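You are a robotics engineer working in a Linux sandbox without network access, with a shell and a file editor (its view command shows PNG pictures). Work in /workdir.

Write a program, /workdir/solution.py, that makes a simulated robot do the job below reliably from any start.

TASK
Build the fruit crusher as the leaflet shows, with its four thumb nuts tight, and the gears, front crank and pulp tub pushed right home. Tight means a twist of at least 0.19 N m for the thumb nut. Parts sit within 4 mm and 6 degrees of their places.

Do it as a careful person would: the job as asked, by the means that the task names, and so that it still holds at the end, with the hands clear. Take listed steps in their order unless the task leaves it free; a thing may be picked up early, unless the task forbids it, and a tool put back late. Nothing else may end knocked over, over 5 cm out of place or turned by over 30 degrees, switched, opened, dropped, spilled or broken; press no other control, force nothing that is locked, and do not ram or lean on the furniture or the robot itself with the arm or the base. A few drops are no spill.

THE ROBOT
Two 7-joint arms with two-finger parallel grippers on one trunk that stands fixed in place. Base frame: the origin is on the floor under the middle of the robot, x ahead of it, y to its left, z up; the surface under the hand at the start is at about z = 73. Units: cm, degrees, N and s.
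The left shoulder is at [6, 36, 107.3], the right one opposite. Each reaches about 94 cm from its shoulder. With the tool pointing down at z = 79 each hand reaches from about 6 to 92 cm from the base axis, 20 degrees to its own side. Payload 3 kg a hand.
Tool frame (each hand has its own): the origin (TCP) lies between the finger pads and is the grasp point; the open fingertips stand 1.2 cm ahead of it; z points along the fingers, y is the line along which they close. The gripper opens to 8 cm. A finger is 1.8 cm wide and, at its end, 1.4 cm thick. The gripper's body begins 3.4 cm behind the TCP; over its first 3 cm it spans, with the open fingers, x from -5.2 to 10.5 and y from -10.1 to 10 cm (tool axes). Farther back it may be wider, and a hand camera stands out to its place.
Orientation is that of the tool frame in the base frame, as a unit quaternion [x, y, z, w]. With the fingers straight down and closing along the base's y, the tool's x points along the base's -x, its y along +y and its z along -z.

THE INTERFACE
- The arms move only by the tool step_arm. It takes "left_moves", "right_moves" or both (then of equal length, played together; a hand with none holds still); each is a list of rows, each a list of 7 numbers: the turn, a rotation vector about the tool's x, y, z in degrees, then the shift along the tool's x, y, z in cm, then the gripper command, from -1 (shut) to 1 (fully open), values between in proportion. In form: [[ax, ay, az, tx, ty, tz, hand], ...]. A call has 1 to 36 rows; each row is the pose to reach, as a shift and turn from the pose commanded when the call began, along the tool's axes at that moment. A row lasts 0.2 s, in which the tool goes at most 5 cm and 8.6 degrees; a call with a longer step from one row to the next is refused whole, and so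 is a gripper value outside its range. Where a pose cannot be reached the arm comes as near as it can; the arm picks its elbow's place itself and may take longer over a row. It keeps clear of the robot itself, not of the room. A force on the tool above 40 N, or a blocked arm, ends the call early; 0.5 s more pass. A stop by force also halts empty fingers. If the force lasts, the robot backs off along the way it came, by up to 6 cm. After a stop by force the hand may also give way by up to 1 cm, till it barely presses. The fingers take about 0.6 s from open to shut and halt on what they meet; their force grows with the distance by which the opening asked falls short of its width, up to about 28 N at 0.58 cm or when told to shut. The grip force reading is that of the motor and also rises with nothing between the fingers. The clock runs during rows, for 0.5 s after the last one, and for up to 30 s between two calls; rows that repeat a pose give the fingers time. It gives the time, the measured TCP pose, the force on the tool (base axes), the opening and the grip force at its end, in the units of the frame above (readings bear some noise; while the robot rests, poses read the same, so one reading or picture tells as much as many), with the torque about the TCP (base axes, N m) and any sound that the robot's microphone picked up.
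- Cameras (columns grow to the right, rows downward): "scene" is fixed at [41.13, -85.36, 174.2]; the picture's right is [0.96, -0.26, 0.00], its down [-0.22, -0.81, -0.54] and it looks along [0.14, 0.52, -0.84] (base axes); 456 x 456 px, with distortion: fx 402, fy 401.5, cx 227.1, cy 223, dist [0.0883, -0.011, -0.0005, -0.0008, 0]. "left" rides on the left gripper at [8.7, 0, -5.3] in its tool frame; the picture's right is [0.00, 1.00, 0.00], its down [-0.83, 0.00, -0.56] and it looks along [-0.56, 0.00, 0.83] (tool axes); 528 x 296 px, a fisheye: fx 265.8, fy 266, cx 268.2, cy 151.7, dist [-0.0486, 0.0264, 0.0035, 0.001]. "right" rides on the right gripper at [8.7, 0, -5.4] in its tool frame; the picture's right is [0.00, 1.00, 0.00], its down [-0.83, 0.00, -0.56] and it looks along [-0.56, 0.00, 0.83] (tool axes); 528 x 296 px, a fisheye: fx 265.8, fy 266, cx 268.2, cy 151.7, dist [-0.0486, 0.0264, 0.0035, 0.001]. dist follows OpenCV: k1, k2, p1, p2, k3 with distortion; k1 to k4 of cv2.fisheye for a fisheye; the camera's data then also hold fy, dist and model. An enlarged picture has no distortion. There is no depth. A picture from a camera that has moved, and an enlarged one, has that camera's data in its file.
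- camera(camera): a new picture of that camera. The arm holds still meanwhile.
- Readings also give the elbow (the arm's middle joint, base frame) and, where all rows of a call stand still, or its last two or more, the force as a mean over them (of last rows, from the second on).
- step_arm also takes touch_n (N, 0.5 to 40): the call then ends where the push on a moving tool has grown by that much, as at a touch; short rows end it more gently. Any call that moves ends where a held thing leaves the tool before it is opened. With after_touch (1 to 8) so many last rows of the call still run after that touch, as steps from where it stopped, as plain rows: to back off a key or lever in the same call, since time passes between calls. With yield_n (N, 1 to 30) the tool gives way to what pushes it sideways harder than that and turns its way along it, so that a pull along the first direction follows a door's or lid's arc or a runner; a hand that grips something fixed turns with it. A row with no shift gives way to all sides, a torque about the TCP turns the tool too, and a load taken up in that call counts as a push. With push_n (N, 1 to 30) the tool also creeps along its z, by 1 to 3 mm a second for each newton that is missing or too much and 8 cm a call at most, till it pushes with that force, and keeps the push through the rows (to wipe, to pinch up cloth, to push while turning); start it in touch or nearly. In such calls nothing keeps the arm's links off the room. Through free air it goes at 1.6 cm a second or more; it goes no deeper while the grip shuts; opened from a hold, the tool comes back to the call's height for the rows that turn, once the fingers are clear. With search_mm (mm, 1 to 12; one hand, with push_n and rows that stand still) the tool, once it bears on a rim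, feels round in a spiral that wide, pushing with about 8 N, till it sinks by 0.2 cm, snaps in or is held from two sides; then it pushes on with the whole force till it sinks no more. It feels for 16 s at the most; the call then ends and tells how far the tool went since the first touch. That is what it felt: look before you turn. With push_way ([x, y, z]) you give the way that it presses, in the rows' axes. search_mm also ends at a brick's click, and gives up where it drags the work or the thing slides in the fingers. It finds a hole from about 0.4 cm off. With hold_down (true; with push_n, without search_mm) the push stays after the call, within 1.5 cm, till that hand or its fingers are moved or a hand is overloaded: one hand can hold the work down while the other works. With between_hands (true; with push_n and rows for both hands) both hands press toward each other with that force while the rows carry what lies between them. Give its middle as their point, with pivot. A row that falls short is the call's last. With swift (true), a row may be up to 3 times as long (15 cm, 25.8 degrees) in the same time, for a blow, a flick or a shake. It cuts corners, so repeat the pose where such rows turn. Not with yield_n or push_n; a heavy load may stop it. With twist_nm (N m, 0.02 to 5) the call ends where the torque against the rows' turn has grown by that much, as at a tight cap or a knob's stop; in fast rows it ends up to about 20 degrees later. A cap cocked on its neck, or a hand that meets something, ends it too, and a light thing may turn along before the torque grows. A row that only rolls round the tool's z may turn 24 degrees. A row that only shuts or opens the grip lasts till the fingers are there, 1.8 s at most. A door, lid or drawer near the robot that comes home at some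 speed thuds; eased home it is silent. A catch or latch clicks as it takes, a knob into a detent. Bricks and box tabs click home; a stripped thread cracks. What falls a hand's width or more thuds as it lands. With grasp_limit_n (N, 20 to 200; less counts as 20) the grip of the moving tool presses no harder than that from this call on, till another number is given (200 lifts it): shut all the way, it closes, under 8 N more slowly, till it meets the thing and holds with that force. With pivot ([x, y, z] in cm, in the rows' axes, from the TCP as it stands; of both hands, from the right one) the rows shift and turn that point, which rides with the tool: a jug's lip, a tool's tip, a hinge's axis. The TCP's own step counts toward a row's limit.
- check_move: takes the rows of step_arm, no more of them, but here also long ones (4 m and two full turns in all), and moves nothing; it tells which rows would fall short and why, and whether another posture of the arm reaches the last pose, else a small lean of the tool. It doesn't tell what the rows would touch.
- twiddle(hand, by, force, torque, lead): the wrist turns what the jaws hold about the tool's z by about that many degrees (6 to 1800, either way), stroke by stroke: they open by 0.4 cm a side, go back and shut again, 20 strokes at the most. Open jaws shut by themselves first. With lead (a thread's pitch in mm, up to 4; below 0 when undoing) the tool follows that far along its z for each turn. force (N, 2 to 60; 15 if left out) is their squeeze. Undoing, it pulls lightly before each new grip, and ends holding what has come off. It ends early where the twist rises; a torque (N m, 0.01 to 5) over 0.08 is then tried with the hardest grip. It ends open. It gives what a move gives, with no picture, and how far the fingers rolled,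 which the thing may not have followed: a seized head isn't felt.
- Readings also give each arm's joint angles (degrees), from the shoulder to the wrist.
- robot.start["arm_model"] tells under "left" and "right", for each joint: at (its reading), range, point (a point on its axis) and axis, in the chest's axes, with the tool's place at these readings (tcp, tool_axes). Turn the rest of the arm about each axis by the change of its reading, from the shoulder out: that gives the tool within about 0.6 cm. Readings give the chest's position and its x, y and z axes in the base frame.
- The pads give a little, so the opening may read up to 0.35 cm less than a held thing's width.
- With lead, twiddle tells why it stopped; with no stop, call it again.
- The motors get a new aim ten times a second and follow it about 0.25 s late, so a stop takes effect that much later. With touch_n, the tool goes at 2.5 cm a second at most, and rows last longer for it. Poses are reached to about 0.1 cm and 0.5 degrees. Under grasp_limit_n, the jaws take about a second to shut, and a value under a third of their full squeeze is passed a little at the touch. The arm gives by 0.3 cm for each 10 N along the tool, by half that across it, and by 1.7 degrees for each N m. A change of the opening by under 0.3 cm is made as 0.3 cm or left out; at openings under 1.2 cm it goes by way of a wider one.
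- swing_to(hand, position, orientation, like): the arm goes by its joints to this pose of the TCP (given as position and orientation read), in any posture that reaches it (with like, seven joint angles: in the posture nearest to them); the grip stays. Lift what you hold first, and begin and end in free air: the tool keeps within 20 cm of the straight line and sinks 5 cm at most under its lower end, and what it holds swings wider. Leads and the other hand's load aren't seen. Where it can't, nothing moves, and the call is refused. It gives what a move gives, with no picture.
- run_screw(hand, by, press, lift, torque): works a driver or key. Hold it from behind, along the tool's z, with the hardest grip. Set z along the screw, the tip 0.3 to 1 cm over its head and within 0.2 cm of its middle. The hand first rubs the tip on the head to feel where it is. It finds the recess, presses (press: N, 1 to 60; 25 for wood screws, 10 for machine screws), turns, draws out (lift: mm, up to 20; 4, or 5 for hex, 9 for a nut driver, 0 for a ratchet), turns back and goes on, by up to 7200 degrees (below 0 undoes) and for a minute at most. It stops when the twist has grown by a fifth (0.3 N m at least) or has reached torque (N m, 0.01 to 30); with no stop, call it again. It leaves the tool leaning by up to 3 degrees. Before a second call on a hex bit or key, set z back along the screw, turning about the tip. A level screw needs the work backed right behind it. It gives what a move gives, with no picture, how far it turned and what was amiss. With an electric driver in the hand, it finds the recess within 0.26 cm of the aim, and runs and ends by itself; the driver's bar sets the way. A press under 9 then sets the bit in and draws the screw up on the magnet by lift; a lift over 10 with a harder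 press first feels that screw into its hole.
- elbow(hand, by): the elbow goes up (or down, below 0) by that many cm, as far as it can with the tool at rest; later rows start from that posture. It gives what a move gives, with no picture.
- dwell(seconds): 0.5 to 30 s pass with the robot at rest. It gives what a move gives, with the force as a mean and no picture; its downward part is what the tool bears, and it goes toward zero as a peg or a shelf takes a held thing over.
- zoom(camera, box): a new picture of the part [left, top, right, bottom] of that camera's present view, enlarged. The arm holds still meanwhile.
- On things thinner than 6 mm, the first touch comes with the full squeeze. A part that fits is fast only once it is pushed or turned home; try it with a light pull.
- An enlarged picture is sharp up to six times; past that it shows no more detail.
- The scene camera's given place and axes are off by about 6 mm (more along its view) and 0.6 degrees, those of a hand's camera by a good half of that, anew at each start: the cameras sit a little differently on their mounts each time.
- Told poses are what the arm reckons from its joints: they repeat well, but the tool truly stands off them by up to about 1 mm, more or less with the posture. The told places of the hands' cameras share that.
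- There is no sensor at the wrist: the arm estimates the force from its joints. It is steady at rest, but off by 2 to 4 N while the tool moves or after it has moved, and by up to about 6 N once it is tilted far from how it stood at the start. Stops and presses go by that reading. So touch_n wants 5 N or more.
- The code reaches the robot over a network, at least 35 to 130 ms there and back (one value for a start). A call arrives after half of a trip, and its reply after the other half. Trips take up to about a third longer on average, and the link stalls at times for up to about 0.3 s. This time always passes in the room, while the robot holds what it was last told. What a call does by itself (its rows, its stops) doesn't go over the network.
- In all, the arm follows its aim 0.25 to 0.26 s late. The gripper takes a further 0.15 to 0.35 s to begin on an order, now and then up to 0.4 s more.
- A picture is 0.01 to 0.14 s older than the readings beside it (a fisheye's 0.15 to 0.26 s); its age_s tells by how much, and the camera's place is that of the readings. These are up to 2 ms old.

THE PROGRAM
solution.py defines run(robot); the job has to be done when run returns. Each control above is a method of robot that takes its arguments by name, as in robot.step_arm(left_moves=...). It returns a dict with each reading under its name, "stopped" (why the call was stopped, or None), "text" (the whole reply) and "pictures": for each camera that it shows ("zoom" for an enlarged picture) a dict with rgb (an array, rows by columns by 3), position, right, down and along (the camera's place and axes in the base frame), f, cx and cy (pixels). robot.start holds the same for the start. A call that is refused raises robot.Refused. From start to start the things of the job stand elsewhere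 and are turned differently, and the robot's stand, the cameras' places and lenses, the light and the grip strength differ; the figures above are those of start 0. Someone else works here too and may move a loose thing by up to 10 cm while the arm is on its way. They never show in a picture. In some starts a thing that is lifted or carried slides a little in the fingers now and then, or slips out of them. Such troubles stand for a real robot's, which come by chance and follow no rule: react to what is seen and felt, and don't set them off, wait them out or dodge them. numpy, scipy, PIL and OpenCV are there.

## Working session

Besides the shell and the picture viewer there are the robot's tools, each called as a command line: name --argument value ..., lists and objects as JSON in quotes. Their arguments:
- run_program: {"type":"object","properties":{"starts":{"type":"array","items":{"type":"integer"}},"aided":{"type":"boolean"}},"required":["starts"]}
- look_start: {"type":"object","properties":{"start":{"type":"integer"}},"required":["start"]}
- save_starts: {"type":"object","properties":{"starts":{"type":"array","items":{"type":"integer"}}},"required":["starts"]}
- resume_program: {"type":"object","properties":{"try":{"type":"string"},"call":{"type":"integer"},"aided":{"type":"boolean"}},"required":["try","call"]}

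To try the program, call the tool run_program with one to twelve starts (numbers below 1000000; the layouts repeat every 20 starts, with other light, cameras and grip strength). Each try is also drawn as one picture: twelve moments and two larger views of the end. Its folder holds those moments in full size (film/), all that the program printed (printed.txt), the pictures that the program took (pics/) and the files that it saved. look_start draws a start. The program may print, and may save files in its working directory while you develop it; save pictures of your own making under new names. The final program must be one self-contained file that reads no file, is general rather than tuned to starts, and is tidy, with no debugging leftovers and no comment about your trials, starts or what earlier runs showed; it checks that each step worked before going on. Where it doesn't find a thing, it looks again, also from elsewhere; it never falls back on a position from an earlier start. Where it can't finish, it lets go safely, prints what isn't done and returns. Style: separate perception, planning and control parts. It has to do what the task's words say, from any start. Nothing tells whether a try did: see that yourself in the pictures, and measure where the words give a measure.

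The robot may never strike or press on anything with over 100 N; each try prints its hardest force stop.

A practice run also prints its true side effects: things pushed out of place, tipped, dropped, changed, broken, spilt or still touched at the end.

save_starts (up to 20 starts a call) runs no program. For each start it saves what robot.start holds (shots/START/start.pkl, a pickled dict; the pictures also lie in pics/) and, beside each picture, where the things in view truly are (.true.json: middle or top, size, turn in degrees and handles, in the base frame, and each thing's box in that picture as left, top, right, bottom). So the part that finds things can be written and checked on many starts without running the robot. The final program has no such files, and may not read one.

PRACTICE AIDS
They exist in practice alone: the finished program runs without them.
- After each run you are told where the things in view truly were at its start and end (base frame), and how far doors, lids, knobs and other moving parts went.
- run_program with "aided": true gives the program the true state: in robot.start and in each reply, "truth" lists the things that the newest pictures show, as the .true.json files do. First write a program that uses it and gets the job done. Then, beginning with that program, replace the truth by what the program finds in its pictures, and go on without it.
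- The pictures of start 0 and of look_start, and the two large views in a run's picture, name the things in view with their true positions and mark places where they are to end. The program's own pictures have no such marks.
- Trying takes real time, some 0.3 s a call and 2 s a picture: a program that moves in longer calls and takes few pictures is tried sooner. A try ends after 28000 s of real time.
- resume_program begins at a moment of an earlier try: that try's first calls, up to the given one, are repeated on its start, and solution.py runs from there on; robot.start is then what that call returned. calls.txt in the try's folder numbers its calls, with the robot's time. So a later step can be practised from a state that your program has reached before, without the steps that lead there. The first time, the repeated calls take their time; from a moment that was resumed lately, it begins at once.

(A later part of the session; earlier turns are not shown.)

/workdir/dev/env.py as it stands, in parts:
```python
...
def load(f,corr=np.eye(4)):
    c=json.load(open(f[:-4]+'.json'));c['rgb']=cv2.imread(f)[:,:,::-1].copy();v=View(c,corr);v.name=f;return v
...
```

```bash
cd /workdir && cat dev/build.sh dev/env.py dev/xlib.py dev/tile.py; cat solution.py | head -80
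```

```text
#!/bin/bash
cd /workdir; cat src/*.py > solution.py
if [ -n "$1" ]; then cat "$@" >> solution.py; fi
python3 -m py_compile solution.py && wc -l solution.py
import os
os.environ['OMP_NUM_THREADS']=os.environ['OPENBLAS_NUM_THREADS']='1'
import json,sys,glob,time,pickle
for _f in sorted(glob.glob('/workdir/src/*.py')): exec(compile(open(_f).read(),_f,'exec'))
np.set_printoptions(suppress=True,linewidth=160)
def load(f,corr=np.eye(4)):
    c=json.load(open(f[:-4]+'.json'));c['rgb']=cv2.imread(f)[:,:,::-1].copy();v=View(c,corr);v.name=f;return v
def draw(v,items,sc=1.0,txt=None):
    im=cv2.resize(v.rgb[:,:,::-1],None,fx=sc,fy=sc,interpolation=cv2.INTER_CUBIC if sc>1 else cv2.INTER_AREA)
    for k,(sh,T) in enumerate(items):
        _,px,_,_=v.edges_of(sh,T,[o for j,o in enumerate(items) if j!=k])
        for p in px: cv2.circle(im,tuple(np.round(((p+.5)*sc-.5)*16).astype(int)),8,(255,0,255),-1,cv2.LINE_AA,4)
    if txt: cv2.putText(im,txt,(3,14),0,0.45,(0,0,255),1)
    return im
def tile(ims,cols,out):
    ims=list(ims)
    while len(ims)%cols: ims.append(np.zeros_like(ims[0]))
    cv2.imwrite(out,np.vstack([np.hstack(ims[i:i+cols]) for i in range(0,len(ims),cols)]))
import numpy as np, cv2, time
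from scipy.spatial.transform import Rotation as Rot
def rz(a): return Rot.from_euler('z',a,degrees=True).as_matrix()
def ry(a): return Rot.from_euler('y',a,degrees=True).as_matrix()
def rx(a): return Rot.from_euler('x',a,degrees=True).as_matrix()
DOWN=np.diag([-1.,1,-1])
CAMP=np.array([8.7,0,-5.35]); CAMA=np.array([-0.5635,0,0.826])
class Arm:
    def __init__(s,robot,h):
        s.r=robot;s.h=h;s.read(robot.start);s.g=min(1,s.w/4-1); s.cp=s.p.copy(); s.cR=s.R.copy()
    def read(s,r):
        s.last=r;s.p=np.array(r[s.h+'_position'],float);s.R=Rot.from_quat(r[s.h+'_orientation']).as_matrix();s.w=r[s.h+'_gripper_width'];s.F=np.array(r[s.h+'_force'])
    def move(s,p,R=None,g=None,v=4.5,w=8,extra=0,**kw):
        R=s.cR if R is None else R
        if g is not None: s.g=g/4-1
        p=np.array(p,float)
        d=s.cR.T@(p-s.cp); a=Rot.from_matrix(s.cR.T@R).as_rotvec(degrees=True)
        n=max(1,int(np.ceil(max(np.linalg.norm(d)/v,np.linalg.norm(a)/w))))
        rows=[list(a*k/n)+list(d*k/n)+[s.g] for k in range(1,n+1)]
        rows+= [rows[-1]]*extra
        t=time.time()
        r=s.r.step_arm(**{s.h+'_moves':rows},**kw); s.read(r)
        s.cp,s.cR=p,R
        err=np.linalg.norm(s.p-p)
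        if r['stopped'] or err>0.3: s.cp,s.cR=s.p.copy(),s.R.copy()
        print(s.h,'move',np.round(p,2),'->',s.p,'rot',np.round(Rot.from_matrix(s.R@R.T).as_rotvec(degrees=True),2),'F',s.F,'w',s.w,r['stopped'],list(r['pictures']),'%.2f'%(time.time()-t),r[s.h+'_joint angles'])
        return r
    def look(s,target,dist,yaw,pitch=0):
        R=rz(yaw)@ry(pitch)@DOWN
        p=np.array(target)-R@(CAMP+dist*CAMA)
        return s.move(p,R)
    def zoom(s,k,c=(268,152)):
        w,h=528/k/2,296/k/2
        t=time.time()
        r=s.r.zoom(camera=s.h,box=[c[0]-w,c[1]-h,c[0]+w,c[1]+h])
        p=r['pictures']['zoom']
        print('zoom',k,p['rgb'].shape,p['f'],p['cx'],p['cy'],'%.2f'%(time.time()-t))
        return r
import sys,cv2,numpy as np
# tile.py out cols scale files...
out,cols,sc=sys.argv[1],int(sys.argv[2]),float(sys.argv[3])
ims=[cv2.imread(f) for f in sys.argv[4:]]
ims=[cv2.resize(i,None,fx=sc,fy=sc,interpolation=cv2.INTER_CUBIC if sc>1 else cv2.INTER_AREA) for i in ims]
h=max(i.shape[0] for i in ims);w=max(i.shape[1] for i in ims)
R=(len(ims)+cols-1)//cols
M=np.zeros((R*h,cols*w,3),np.uint8)
for k,i in enumerate(ims):
    cv2.putText(i,sys.argv[4+k].split('/')[-1][:-4],(3,12),0,0.4,(0,0,255),1)
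    M[k//cols*h:k//cols*h+i.shape[0],k%cols*w:k%cols*w+i.shape[1]]=i
cv2.imwrite(out,M)
import numpy as np, cv2, time
from scipy.spatial.transform import Rotation as Rot
def rz(a): return Rot.from_euler('z',a,degrees=True).as_matrix()
def ry(a): return Rot.from_euler('y',a,degrees=True).as_matrix()
def rx(a): return Rot.from_euler('x',a,degrees=True).as_matrix()
DOWN=np.diag([-1.,1,-1])
CAMP=np.array([8.7,0,-5.35]); CAMA=np.array([-0.5635,0,0.826])
class Arm:
    def __init__(s,robot,h):
        s.r=robot;s.h=h;s.read(robot.start);s.g=min(1,s.w/4-1); s.cp=s.p.copy(); s.cR=s.R.copy()
    def read(s,r):
        s.last=r;s.p=np.array(r[s.h+'_position'],float);s.R=Rot.from_quat(r[s.h+'_orientation']).as_matrix();s.w=r[s.h+'_gripper_width'];s.F=np.array(r[s.h+'_force'])
    def move(s,p,R=None,g=None,v=4.5,w=8,extra=0,**kw):
        R=s.cR if R is None else R
        if g is not None: s.g=g/4-1
        p=np.array(p,float)
        d=s.cR.T@(p-s.cp); a=Rot.from_matrix(s.cR.T@R).as_rotvec(degrees=True)
        n=max(1,int(np.ceil(max(np.linalg.norm(d)/v,np.linalg.norm(a)/w))))
        rows=[list(a*k/n)+list(d*k/n)+[s.g] for k in range(1,n+1)]
        rows+= [rows[-1]]*extra
        t=time.time()
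        r=s.r.step_arm(**{s.h+'_moves':rows},**kw); s.read(r)
        s.cp,s.cR=p,R
        err=np.linalg.norm(s.p-p)
        if r['stopped'] or err>0.3: s.cp,s.cR=s.p.copy(),s.R.copy()
        if r['stopped'] or err>0.3: print(s.h,p,s.p,r['stopped'])
        return r
    def look(s,target,dist,yaw,pitch=0):
        R=rz(yaw)@ry(pitch)@DOWN
        p=np.array(target)-R@(CAMP+dist*CAMA)
        return s.move(p,R)
    def zoom(s,k,c=(268,152)):
        w,h=528/k/2,296/k/2
        t=time.time()
        r=s.r.zoom(camera=s.h,box=[c[0]-w,c[1]-h,c[0]+w,c[1]+h])
        p=r['pictures']['zoom']
        return r
def run(robot):
    L,R=Arm(robot,'left'),Arm(robot,'right')
    def st(A,x,y,pitch):
        Rm=ry(pitch)@DOWN
        A.move(np.array([x,y,122])-Rm@CAMP,Rm,extra=1);A.zoom(2.0)
    L.move([38,42,112])
    for x,y,p in [(40,-18,34),(40,-50,34),(58,-50,20),(58,-18,20)]: st(R,x,y,p)
    R.move([38,-42,112],DOWN,extra=1); R.zoom(1.7,(268,240)); R.move([38,-42,112],g=2,extra=3); R.zoom(2.6,(268,260))
    for x,y,p in [(40,38,34),(40,10,34),(58,10,20),(58,38,20)]: st(L,x,y,p)
    L.move([38,42,112],DOWN,extra=1); L.zoom(1.7,(268,240)); L.move([38,42,112],g=2,extra=3); L.zoom(2.6,(268,260))
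```

```bash
cd /workdir && ls runs/005_start8/pics runs/006_start8/pics runs/007_start8/pics runs/004_start8/pics runs/008_start0/pics| grep -v json | tr '\n' ' '; cat dev/tr.py; python3 dev/tr.py 2>/dev/null | head -30; cat runs/008_start0/calls.txt | head -30; python3 -c "
import pickle
s=pickle.load(open('shots/0/start.pkl','rb'))
print(s.keys()); print(s['arm_model']['right']); print({k:(v if k!='rgb' else v.shape) for k,v in s['pictures']['right'].items()})"
```

```text
runs/004_start8/pics: 000_left.png 000_right.png 000_scene.png  runs/005_start8/pics: 000_left.png 000_right.png 000_scene.png 003_zoom.png 004_zoom.png 007_zoom.png 009_zoom.png 013_zoom.png 015_zoom.png 019_zoom.png 020_zoom.png 021_zoom.png 022_zoom.png 023_zoom.png 024_zoom.png  runs/006_start8/pics: 000_left.png 000_right.png 000_scene.png 003_zoom.png 006_zoom.png 009_zoom.png 012_zoom.png 014_zoom.png 016_zoom.png 019_zoom.png 021_zoom.png 023_zoom.png 026_zoom.png 028_zoom.png 031_zoom.png 033_zoom.png 036_zoom.png 039_zoom.png 042_zoom.png 044_zoom.png 046_zoom.png 049_zoom.png 051_zoom.png 054_zoom.png 056_zoom.png 058_zoom.png 061_zoom.png 063_zoom.png 066_zoom.png 068_zoom.png 074_zoom.png 075_zoom.png 077_zoom.png 079_zoom.png 080_zoom.png 081_zoom.png  runs/007_start8/pics: 000_left.png 000_right.png 000_scene.png 003_zoom.png 025_zoom.png 027_zoom.png 030_zoom.png 032_zoom.png 035_zoom.png 036_zoom.png 037_scene.png  runs/008_start0/pics: 000_left.png 000_right.png 000_scene.png 003_zoom.png 006_zoom.png 008_zoom.png 010_zoom.png import json,glob,collections
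A=collections.defaultdict(list)
for s in range(20):
    seen={}
    for f in glob.glob(f'shots/{s}/pics/*.true.json'):
        for t in json.load(open(f))['things']:
            seen[(t['name'],tuple(t['centre']))]=t
    for t in seen.values(): A[t['name']].append((s,t))
for n,l in A.items():
    print(n,set(tuple(t['size']) for s,t in l),set(t['tilt'] for s,t in l),set(tuple(t['foot_top_z']) for s,t in l))
    print('  ',' '.join(f"{s}:({t['centre'][0]:.0f},{t['centre'][1]:.0f},{t['yaw']:.0f})" for s,t in l))
bearing block {(2.5, 3.3, 2.6)} {0} {(73.0, 75.6)}
   0:(42,28,67) 0:(51,23,-176) 0:(47,-6,145) 0:(74,-0,179) 1:(48,7,-52) 1:(57,6,-2) 1:(40,-8,64) 1:(51,17,144) 2:(37,22,168) 2:(34,31,153) 2:(33,14,113) 2:(46,2,129) 3:(59,23,67) 3:(37,13,-50) 3:(78,18,11) 3:(60,2,-143) 4:(37,7,177) 4:(56,18,141) 4:(50,18,-130) 4:(55,5,-123) 5:(56,17,-124) 5:(47,23,125) 5:(40,-16,150) 5:(43,7,9) 6:(59,13,118) 6:(57,-0,-1) 6:(54,6,158) 6:(53,35,-97) 7:(46,29,60) 7:(36,36,144) 7:(34,-3,-7) 7:(68,8,34) 8:(49,37,121) 8:(46,22,-132) 8:(31,1,-174) 8:(42,11,41) 9:(51,19,-52) 9:(47,46,57) 9:(33,40,-47) 9:(34,-13,-15) 10:(46,47,55) 10:(51,29,49) 10:(44,32,-9) 10:(38,11,81) 11:(47,19,-132) 11:(54,41,71) 11:(44,40,-112) 11:(51,31,-122) 12:(34,27,3) 12:(41,38,12) 12:(64,3,171) 12:(62,-9,88) 13:(49,18,-74) 13:(50,25,-45) 13:(36,-2,-128) 13:(43,-36,161) 14:(43,20,70) 14:(48,3,53) 14:(42,30,8) 14:(49,10,-58) 15:(53,28,-130) 15:(49,14,-127) 15:(48,-6,23) 15:(40,26,113) 16:(52,36,-61) 16:(44,11,78) 16:(83,12,-74) 16:(75,5,177) 17:(65,15,103) 17:(76,14,-37) 17:(62,-14,-71) 17:(70,27,-63) 18:(28,26,114) 18:(23,20,-57) 18:(41,20,-174) 18:(60,-13,-67) 19:(47,21,124) 19:(63,2,132) 19:(53,-12,165) 19:(65,8,-127)
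fluted roller {(4.9, 4.9, 17.4)} {90} {(73.9, 79.4)}
   0:(58,-56,-1) 0:(67,-56,179) 1:(61,-47,-10) 1:(69,-48,170) 2:(44,-34,-10) 2:(53,-36,170) 3:(56,-40,1) 3:(64,-40,-179) 4:(58,-50,10) 4:(67,-48,-170) 5:(55,-52,13) 5:(64,-50,-167) 6:(63,-45,2) 6:(72,-45,-178) 7:(50,-44,5) 7:(58,-44,-175) 8:(52,-40,-9) 8:(61,-41,171) 9:(55,-35,-14) 9:(63,-37,166) 10:(52,-35,8) 10:(61,-34,-172) 11:(60,-34,-2) 11:(68,-34,178) 12:(43,-38,5) 12:(51,-37,-175) 13:(60,-56,-5) 13:(68,-57,175) 14:(57,-40,7) 14:(65,-39,-173) 15:(59,-52,-13) 15:(67,-54,167) 16:(57,-32,-4) 16:(66,-32,176) 17:(76,-48,13) 17:(85,-46,-167) 18:(45,-51,-18) 18:(53,-54,162) 19:(65,-59,-11) 19:(73,-60,169)
gear {(5.9, 5.9, 1.4)} {90} {(73.5, 80.7)}
   0:(46,-59,3) 0:(46,-64,3) 1:(47,-56,-15) 1:(45,-61,-15) 2:(42,-51,-10) 2:(41,-56,-10) 3:(43,-43,-15) 3:(41,-48,-15) 4:(47,-52,-1) 4:(47,-58,-1) 5:(37,-51,-6) 5:(36,-56,-6) 6:(53,-53,5) 6:(53,-59,5) 7:(38,-45,8) 7:(38,-50,8) 8:(40,-44,-1) 8:(40,-49,-1) 9:(37,-42,-10) 9:(36,-47,-10) 10:(37,-41,-2) 10:(37,-46,-2) 11:(44,-44,-32) 11:(41,-48,-32) 12:(30,-42,19) 12:(32,-48,19) 13:(48,-58,15) 13:(50,-64,15) 14:(39,-48,7) 14:(40,-54,7) 15:(47,-55,-20) 15:(45,-60,-20) 16:(42,-42,36) 16:(45,-47,36) 17:(62,-52,-7) 17:(62,-57,-7) 18:(26,-59,1) 18:(26,-65,1) 19:(47,-58,-10) 19:(46,-64,-10)
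keeper bar {(1.7, 19.4, 1.0)} {0} {(73.0, 74.0)}
   0:(35,9,-177) 0:(42,-21,-21) 1:(45,-29,107) 1:(38,-44,178) 2:(24,-9,-175) 2:(30,-10,-7) 3:(40,-4,-17) 3:(44,-24,-108) 4:(41,-12,23) 4:(50,-30,78) 5:(34,-16,-6) 5:(50,-31,-96) 6:(42,-19,2) 6:(47,-16,-4) 7:(28,-11,16) 7:(54,-26,-101) 8:(35,-3,-5) 8:(40,-5,0) 9:(31,2,-6) 9:(50,-19,72) 10:(34,-12,-1) 10:(40,-8,-166) 11:(36,-10,-2) 11:(54,-20,-88) 12:(47,-21,-93) 12:(27,-4,7) 13:(51,-42,-91) 13:(42,-19,-6) 14:(36,-6,-2) 14:(40,-7,6) 15:(39,-20,9) 15:(57,-33,-82) 16:(39,-0,5) 16:(44,-7,-2) 17:(80,-30,-90) 17:(56,-12,10) 18:(24,-23,5) 18:(30,-26,-1) 19:(44,-27,-6) 19:(49,-20,3)
crank {(9.2, 2.2, 7.9)} {90} {(73.0, 75.2)}
   0:(46,-42,19) 1:(50,-46,8) 2:(32,-39,15) 3:(42,-34,8) 4:(43,-40,0) 5:(41,-41,10) 6:(51,-34,9) 7:(36,-31,-3) 8:(50,-23,20) 9:(39,-31,4) 10:(40,-29,-17) 11:(42,-31,-1) 12:(30,-25,-15) 13:(46,-49,-3) 14:(38,-33,-11) 15:(45,-43,-3) 16:(47,-26,15) 17:(62,-38,-37) 18:(31,-46,-13) 19:(46,-44,15)
hopper {(14.0, 15.0, 7.8)} {0} {(73.0, 80.8)}
   0:(75,27,54) 1:(68,26,-127) 2:(49,38,-178) 3:(75,35,13) 4:(55,33,-111) 5:(63,33,-79) 6:(79,26,-167) 7:(67,30,157) 8:(73,34,-160) 9:(62,38,41) 10:(68,35,-120) 11:(63,30,90) 12:(55,36,-122) 13:(64,19,5) 14:(67,32,170) 15:(70,21,-154) 16:(70,40,-19) 17:(90,22,-61) 18:(54,19,-13) 19:(82,12,-102)
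pulp tub {(8.6, 16.4, 5.0)} {0} {(73.0, 78.0)}
   0:(61,-0,-124) 1:(72,5,-98) 2:(55,11,-91) 3:(64,11,-87) 4:(70,5,-104) 5:(61,2,-91) 6:(73,7,-176) 7:(47,10,-112) 8:(59,15,108) 9:(68,17,-90) 10:(54,18,-96) 11:(67,14,-88) 12:(42,14,-66) 13:(56,-1,127) 14:(59,13,-176) 15:(65,-0,-63) 16:(62,18,-89) 17:(71,3,-103) 18:(49,-3,-72) 19:(73,-9,-102)
thumb nut {(2.7, 2.7, 3.2)} {0} {(73.0, 76.2)}
   0:(40,20,-157) 0:(46,18,-70) 0:(42,7,-112) 1:(49,26,144) 1:(55,27,-101) 1:(42,15,112) 2:(25,29,177) 2:(26,22,86) 2:(36,6,-10) 3:(52,29,1) 3:(43,27,-14) 3:(48,18,-114) 4:(42,23,-38) 4:(45,18,-88) 4:(40,13,161) 5:(44,16,-78) 5:(40,21,17) 5:(39,15,-92) 6:(59,20,10) 6:(47,23,-65) 6:(49,11,-63) 7:(42,38,-79) 7:(36,23,-84) 7:(31,22,78) 8:(34,34,-86) 8:(32,28,-77) 8:(44,29,-90) 9:(38,39,-91) 9:(41,16,169) 9:(47,12,-99) 10:(33,37,-94) 10:(38,29,-21) 10:(41,24,-146) 11:(40,34,-83) 11:(53,15,-126) 11:(39,20,17) 12:(35,38,-106) 12:(27,28,-147) 12:(26,20,-69) 13:(42,19,-119) 13:(40,8,100) 13:(43,2,-89) 14:(42,36,-83) 14:(44,14,-89) 14:(36,16,-99) 15:(53,22,-87) 15:(51,2,-70) 15:(40,9,-29) 16:(38,34,17) 16:(49,22,-55) 16:(53,9,-105) 17:(60,23,-92) 17:(55,17,-89) 17:(68,21,-120) 18:(34,13,-64) 18:(26,10,-88) 18:(33,-9,-85) 19:(54,13,-78) 19:(48,14,-81) 19:(55,4,-73)
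1 1.8 s step_arm
2 3.6 s step_arm
3 3.6 s zoom
4 6.2 s step_arm
5 6.3 s zoom
6 8.2 s step_arm
7 8.3 s zoom
8 10.9 s step_arm
9 11.0 s zoom
10 13.4 s step_arm
dict_keys(['stopped', 'text', 'time', 'left_position', 'left_orientation', 'left_force', 'left_moment', 'left_gripper_width', 'left_grasp_force', 'left_joint angles', 'left_elbow', 'right_position', 'right_orientation', 'right_force', 'right_moment', 'right_gripper_width', 'right_grasp_force', 'right_joint angles', 'right_elbow', 'chest position', 'chest axes', 'pictures', 'arm_model'])
{'at': [15.07, -13.18, 7.48, 130.09, 1.85, 62.98, 21.5], 'range': [[-164.0, 164.0], [-99.0, 99.0], [-164.0, 164.0], [6.0, 174.0], [-164.0, 164.0], [-33.0, 179.0], [-209.0, 119.0]], 'point': [[6.0, -36.0, 0.0], [6.0, -36.0, 0.0], [-0.95, -37.87, 30.77], [6.46, -34.77, 32.63], [41.68, -20.61, 22.54], [41.68, -20.61, 22.54], [49.87, -17.39, 11.84]], 'axis': [[0.0, 0.0, 1.0], [-0.26, 0.9656, 0.0], [-0.2201, -0.0593, 0.9737], [-0.3801, 0.9245, -0.0297], [0.829, 0.3263, -0.4541], [-0.3667, 0.9304, -0.0009], [0.0005, -0.0007, -1.0]], 'slides': [False, False, False, False, False, False, False], 'tcp': [49.87, -17.4, 1.84], 'tool_axes': [[-1.0, -0.0002, -0.0005], [-0.0002, 1.0, -0.0007], [0.0005, -0.0007, -1.0]]}
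{'position': array([ 41.06, -17.54, 114.44]), 'right': array([ 9.0e-04,  1.0e+00, -1.6e-03]), 'down': array([8.261e-01, 1.000e-04, 5.634e-01]), 'along': array([ 0.5634, -0.0019, -0.8261]), 'f': 265.8, 'cx': 268.2, 'cy': 151.7, 'fy': 266.0, 'dist': array([-0.0486,  0.0264,  0.0035,  0.001 ]), 'model': 'fisheye', 'age_s': 0.235, 'rgb': (296, 528, 3)}
```

View /workdir/start0/pics/000_scene.png

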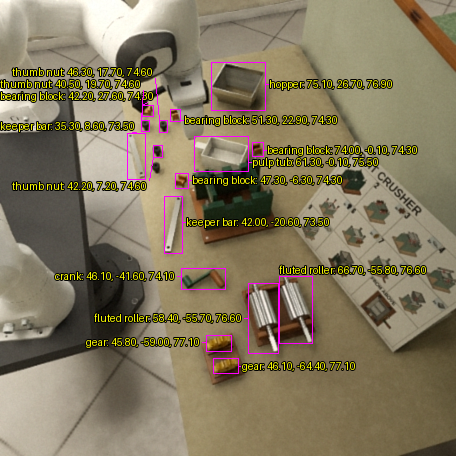

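```bash
cd /workdir && python3 dev/tile.py view/a.png 4 0.7 runs/005_start8/pics/0*_zoom.png; ls runs/003_start8/pics runs/002_start1/pics pics
```

```text
pics:

runs/002_start1/pics:
000_left.json
000_left.png
000_right.json
000_right.png
000_scene.json
000_scene.png

runs/003_start8/pics:
000_left.json
000_left.png
000_right.json
000_right.png
000_scene.json
000_scene.png
001_zoom.json
001_zoom.png
002_zoom.json
002_zoom.png
003_zoom.json
003_zoom.png
004_zoom.json
004_zoom.png
005_zoom.json
005_zoom.png
006_zoom.json
006_zoom.png
007_zoom.json
007_zoom.png
008_zoom.json
008_zoom.png
009_zoom.json
009_zoom.png
010_zoom.json
010_zoom.png
011_zoom.json
011_zoom.png
```

View /workdir/view/a.png

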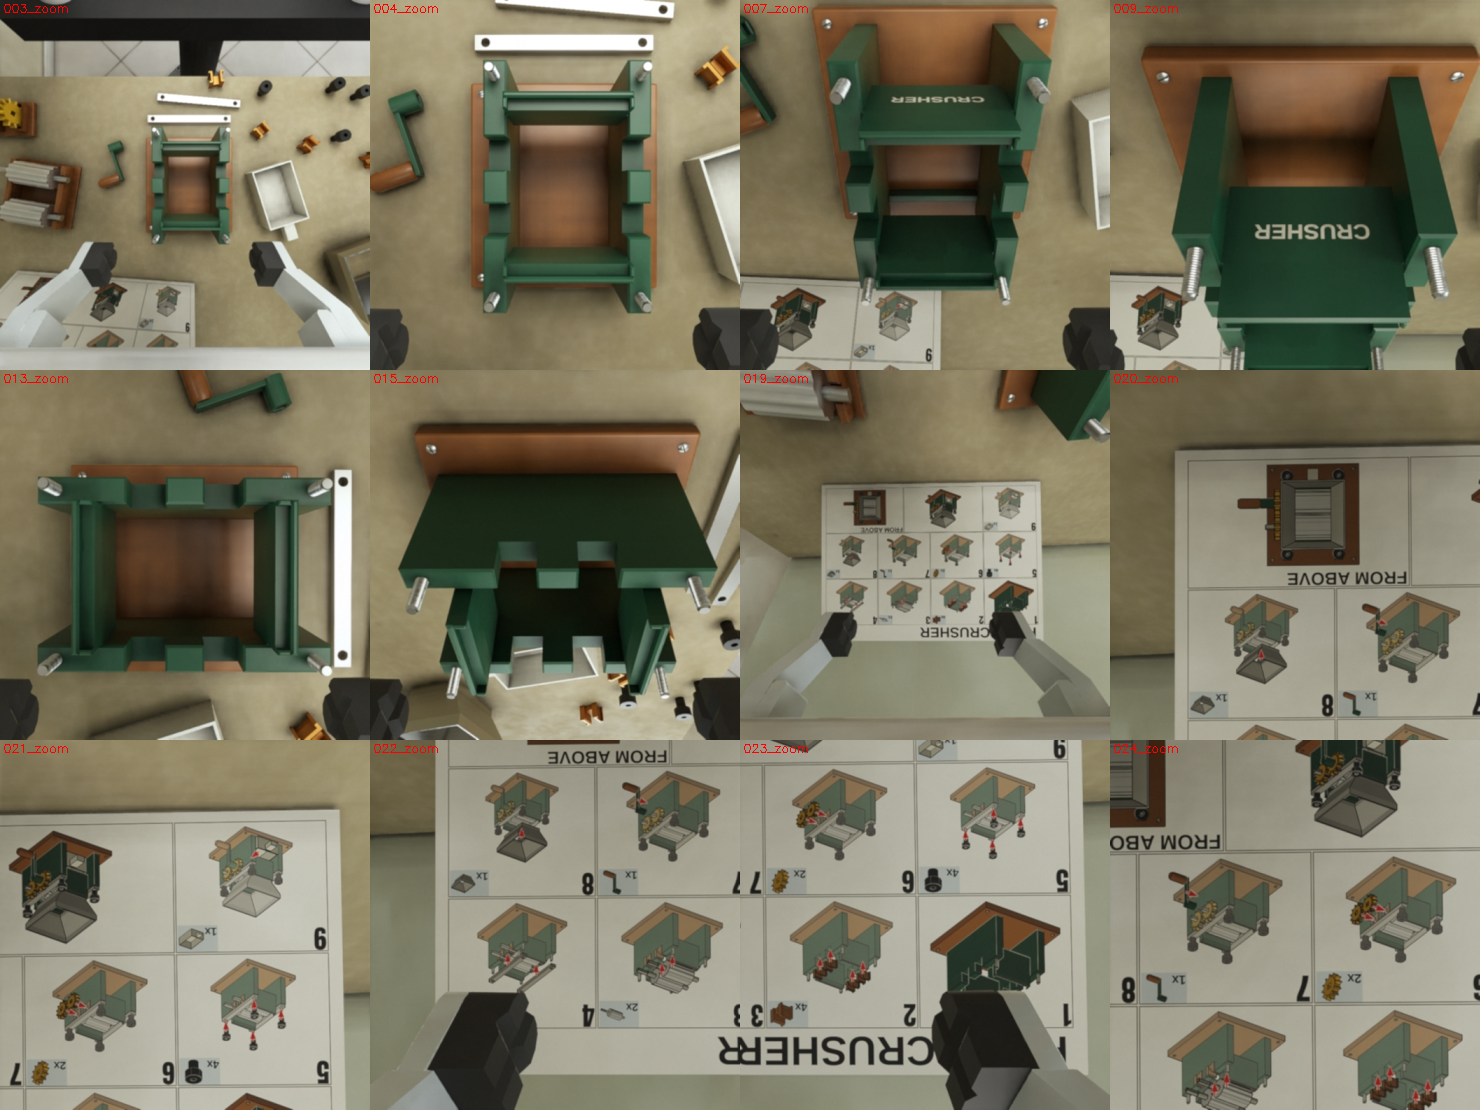

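```bash
cd /workdir && python3 dev/tile.py view/a.png 6 0.5 runs/006_start8/pics/0*_zoom.png; python3 dev/tile.py view/b.png 4 0.7 runs/007_start8/pics/0*_zoom.png
```

```text
(no output)
```

View /workdir/view/a.png

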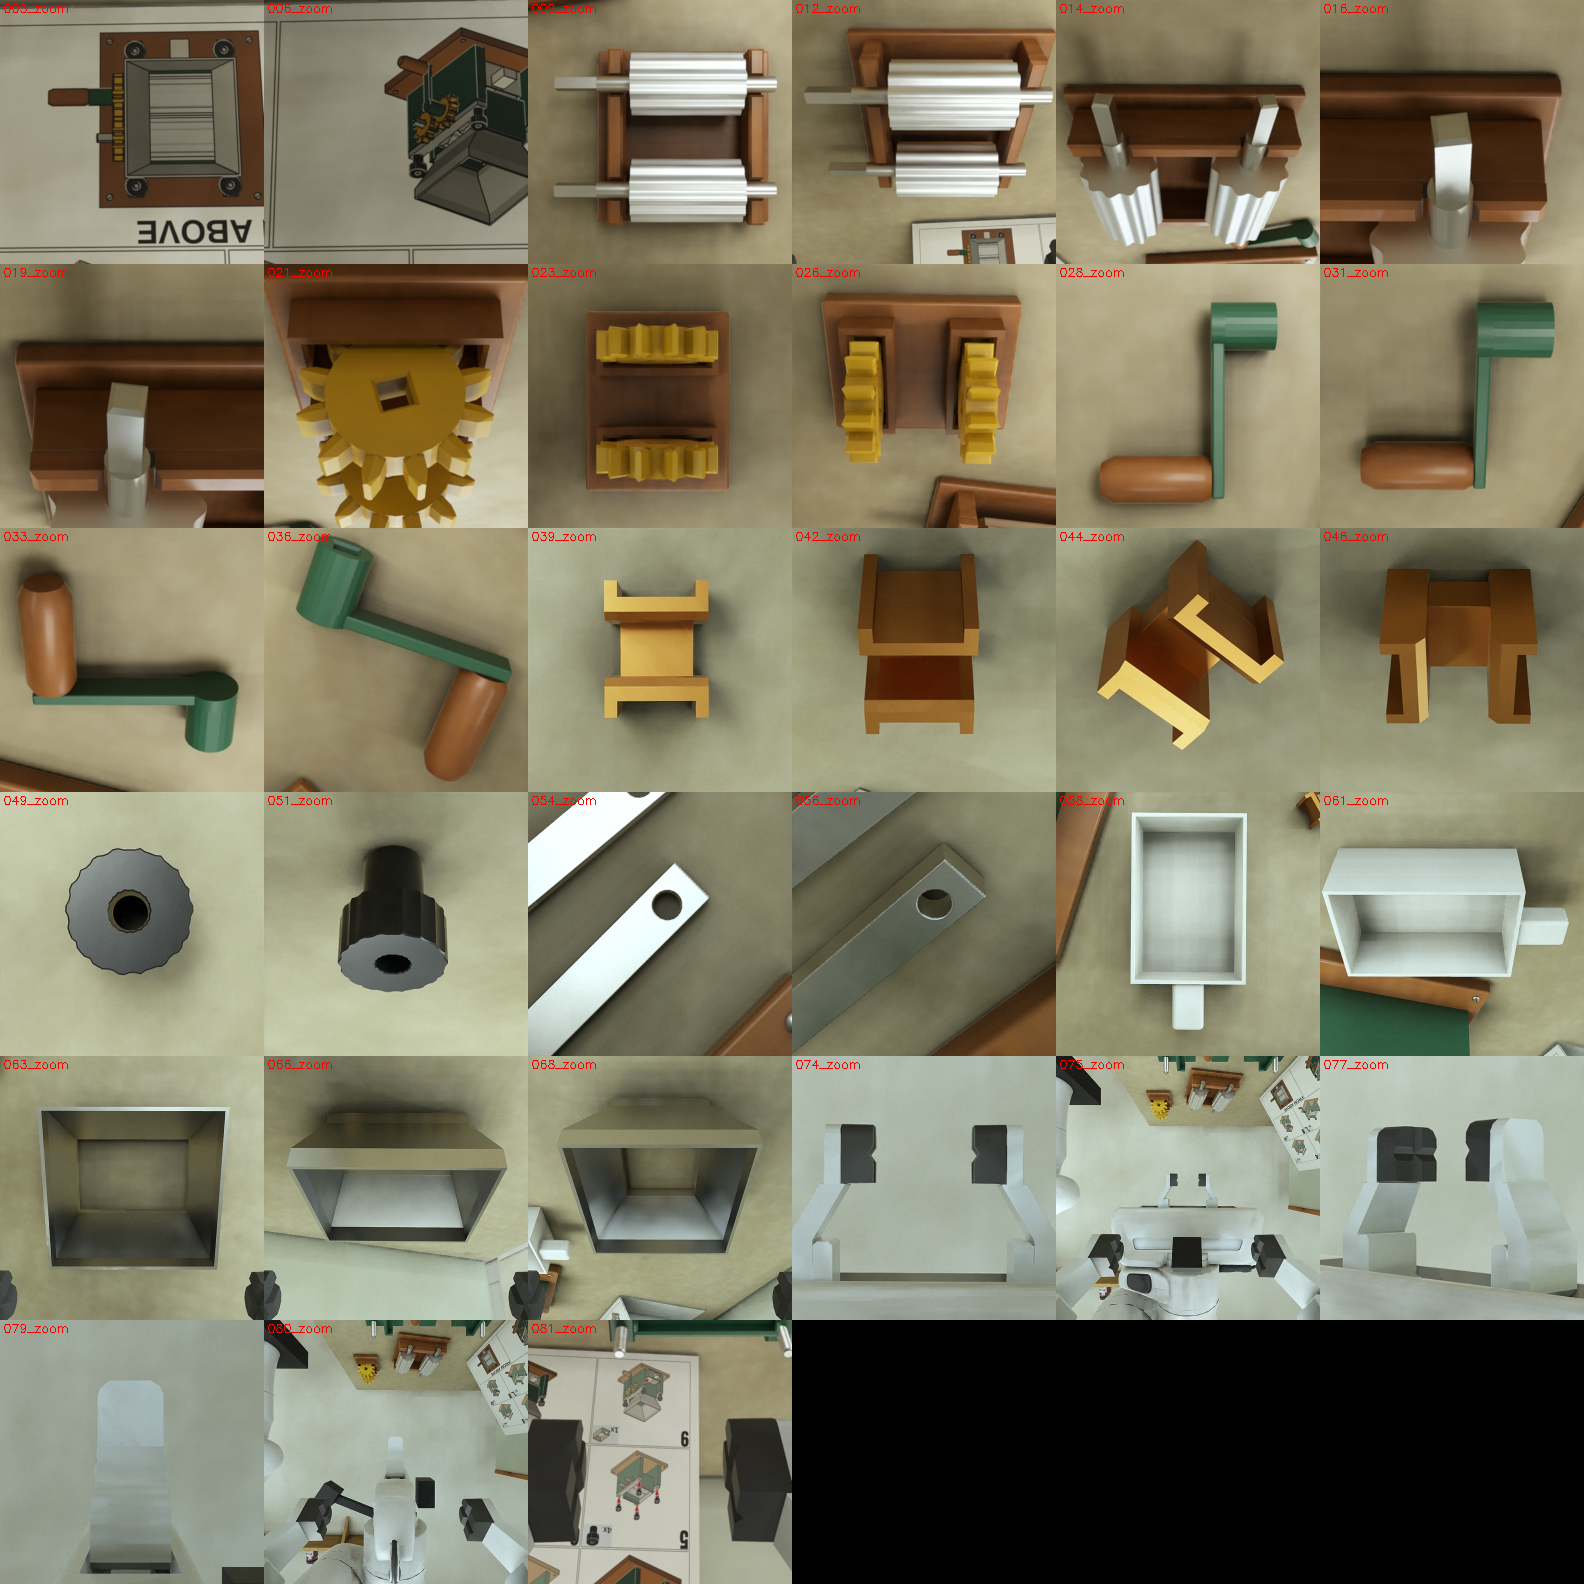

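View /workdir/view/b.png

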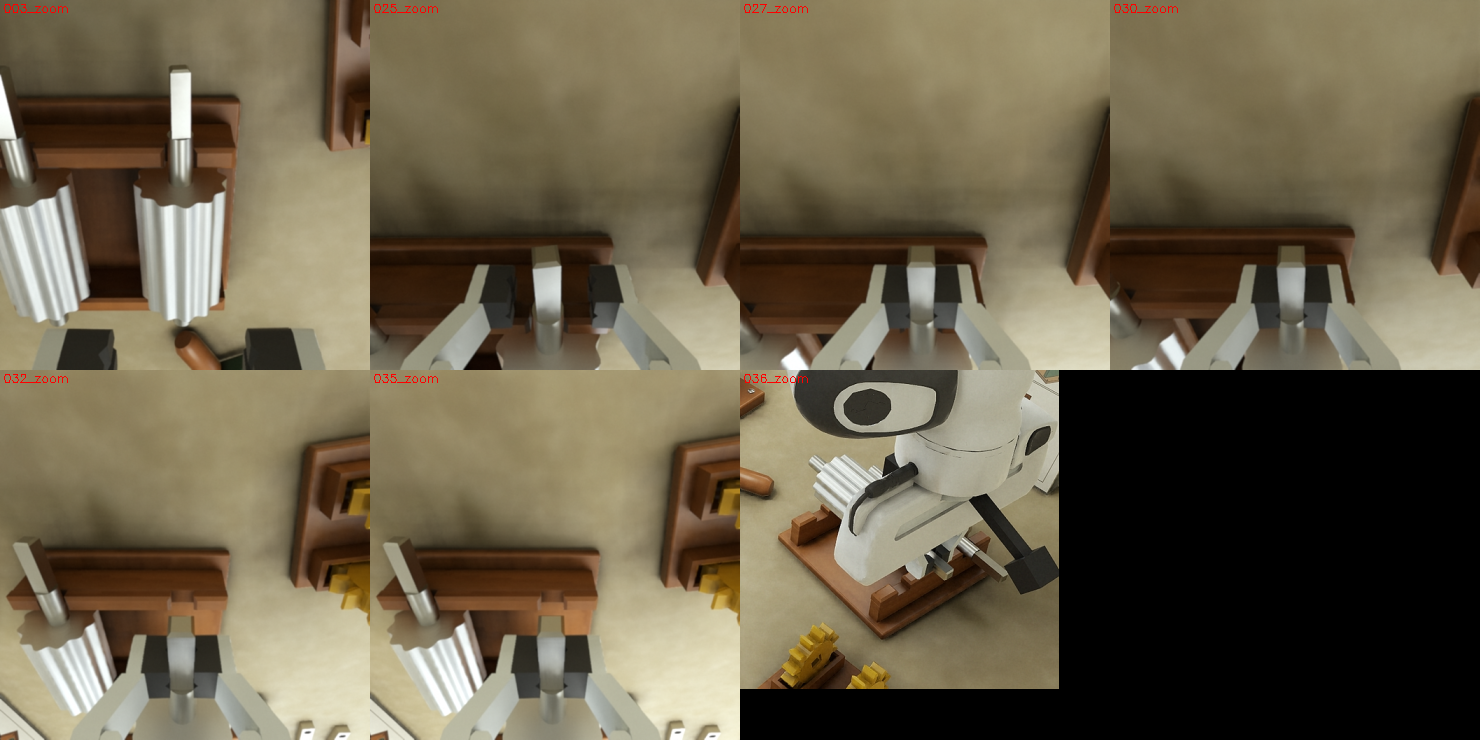

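```bash
cd /workdir && python3 -c "
import cv2,numpy as np
a=cv2.imread('runs/006_start8/pics/006_zoom.png')[::-1,::-1]; b=cv2.imread('runs/006_start8/pics/003_zoom.png')[::-1,::-1]
a=cv2.resize(a[200:400,100:300],None,fx=4,fy=4,interpolation=cv2.INTER_CUBIC); b=cv2.resize(b[190:390,200:400],None,fx=4,fy=4,interpolation=cv2.INTER_CUBIC)
cv2.imwrite('view/a.png',np.clip(np.hstack([a,b])*1.7,0,255).astype(np.uint8))"
```

```text
(no output)
```

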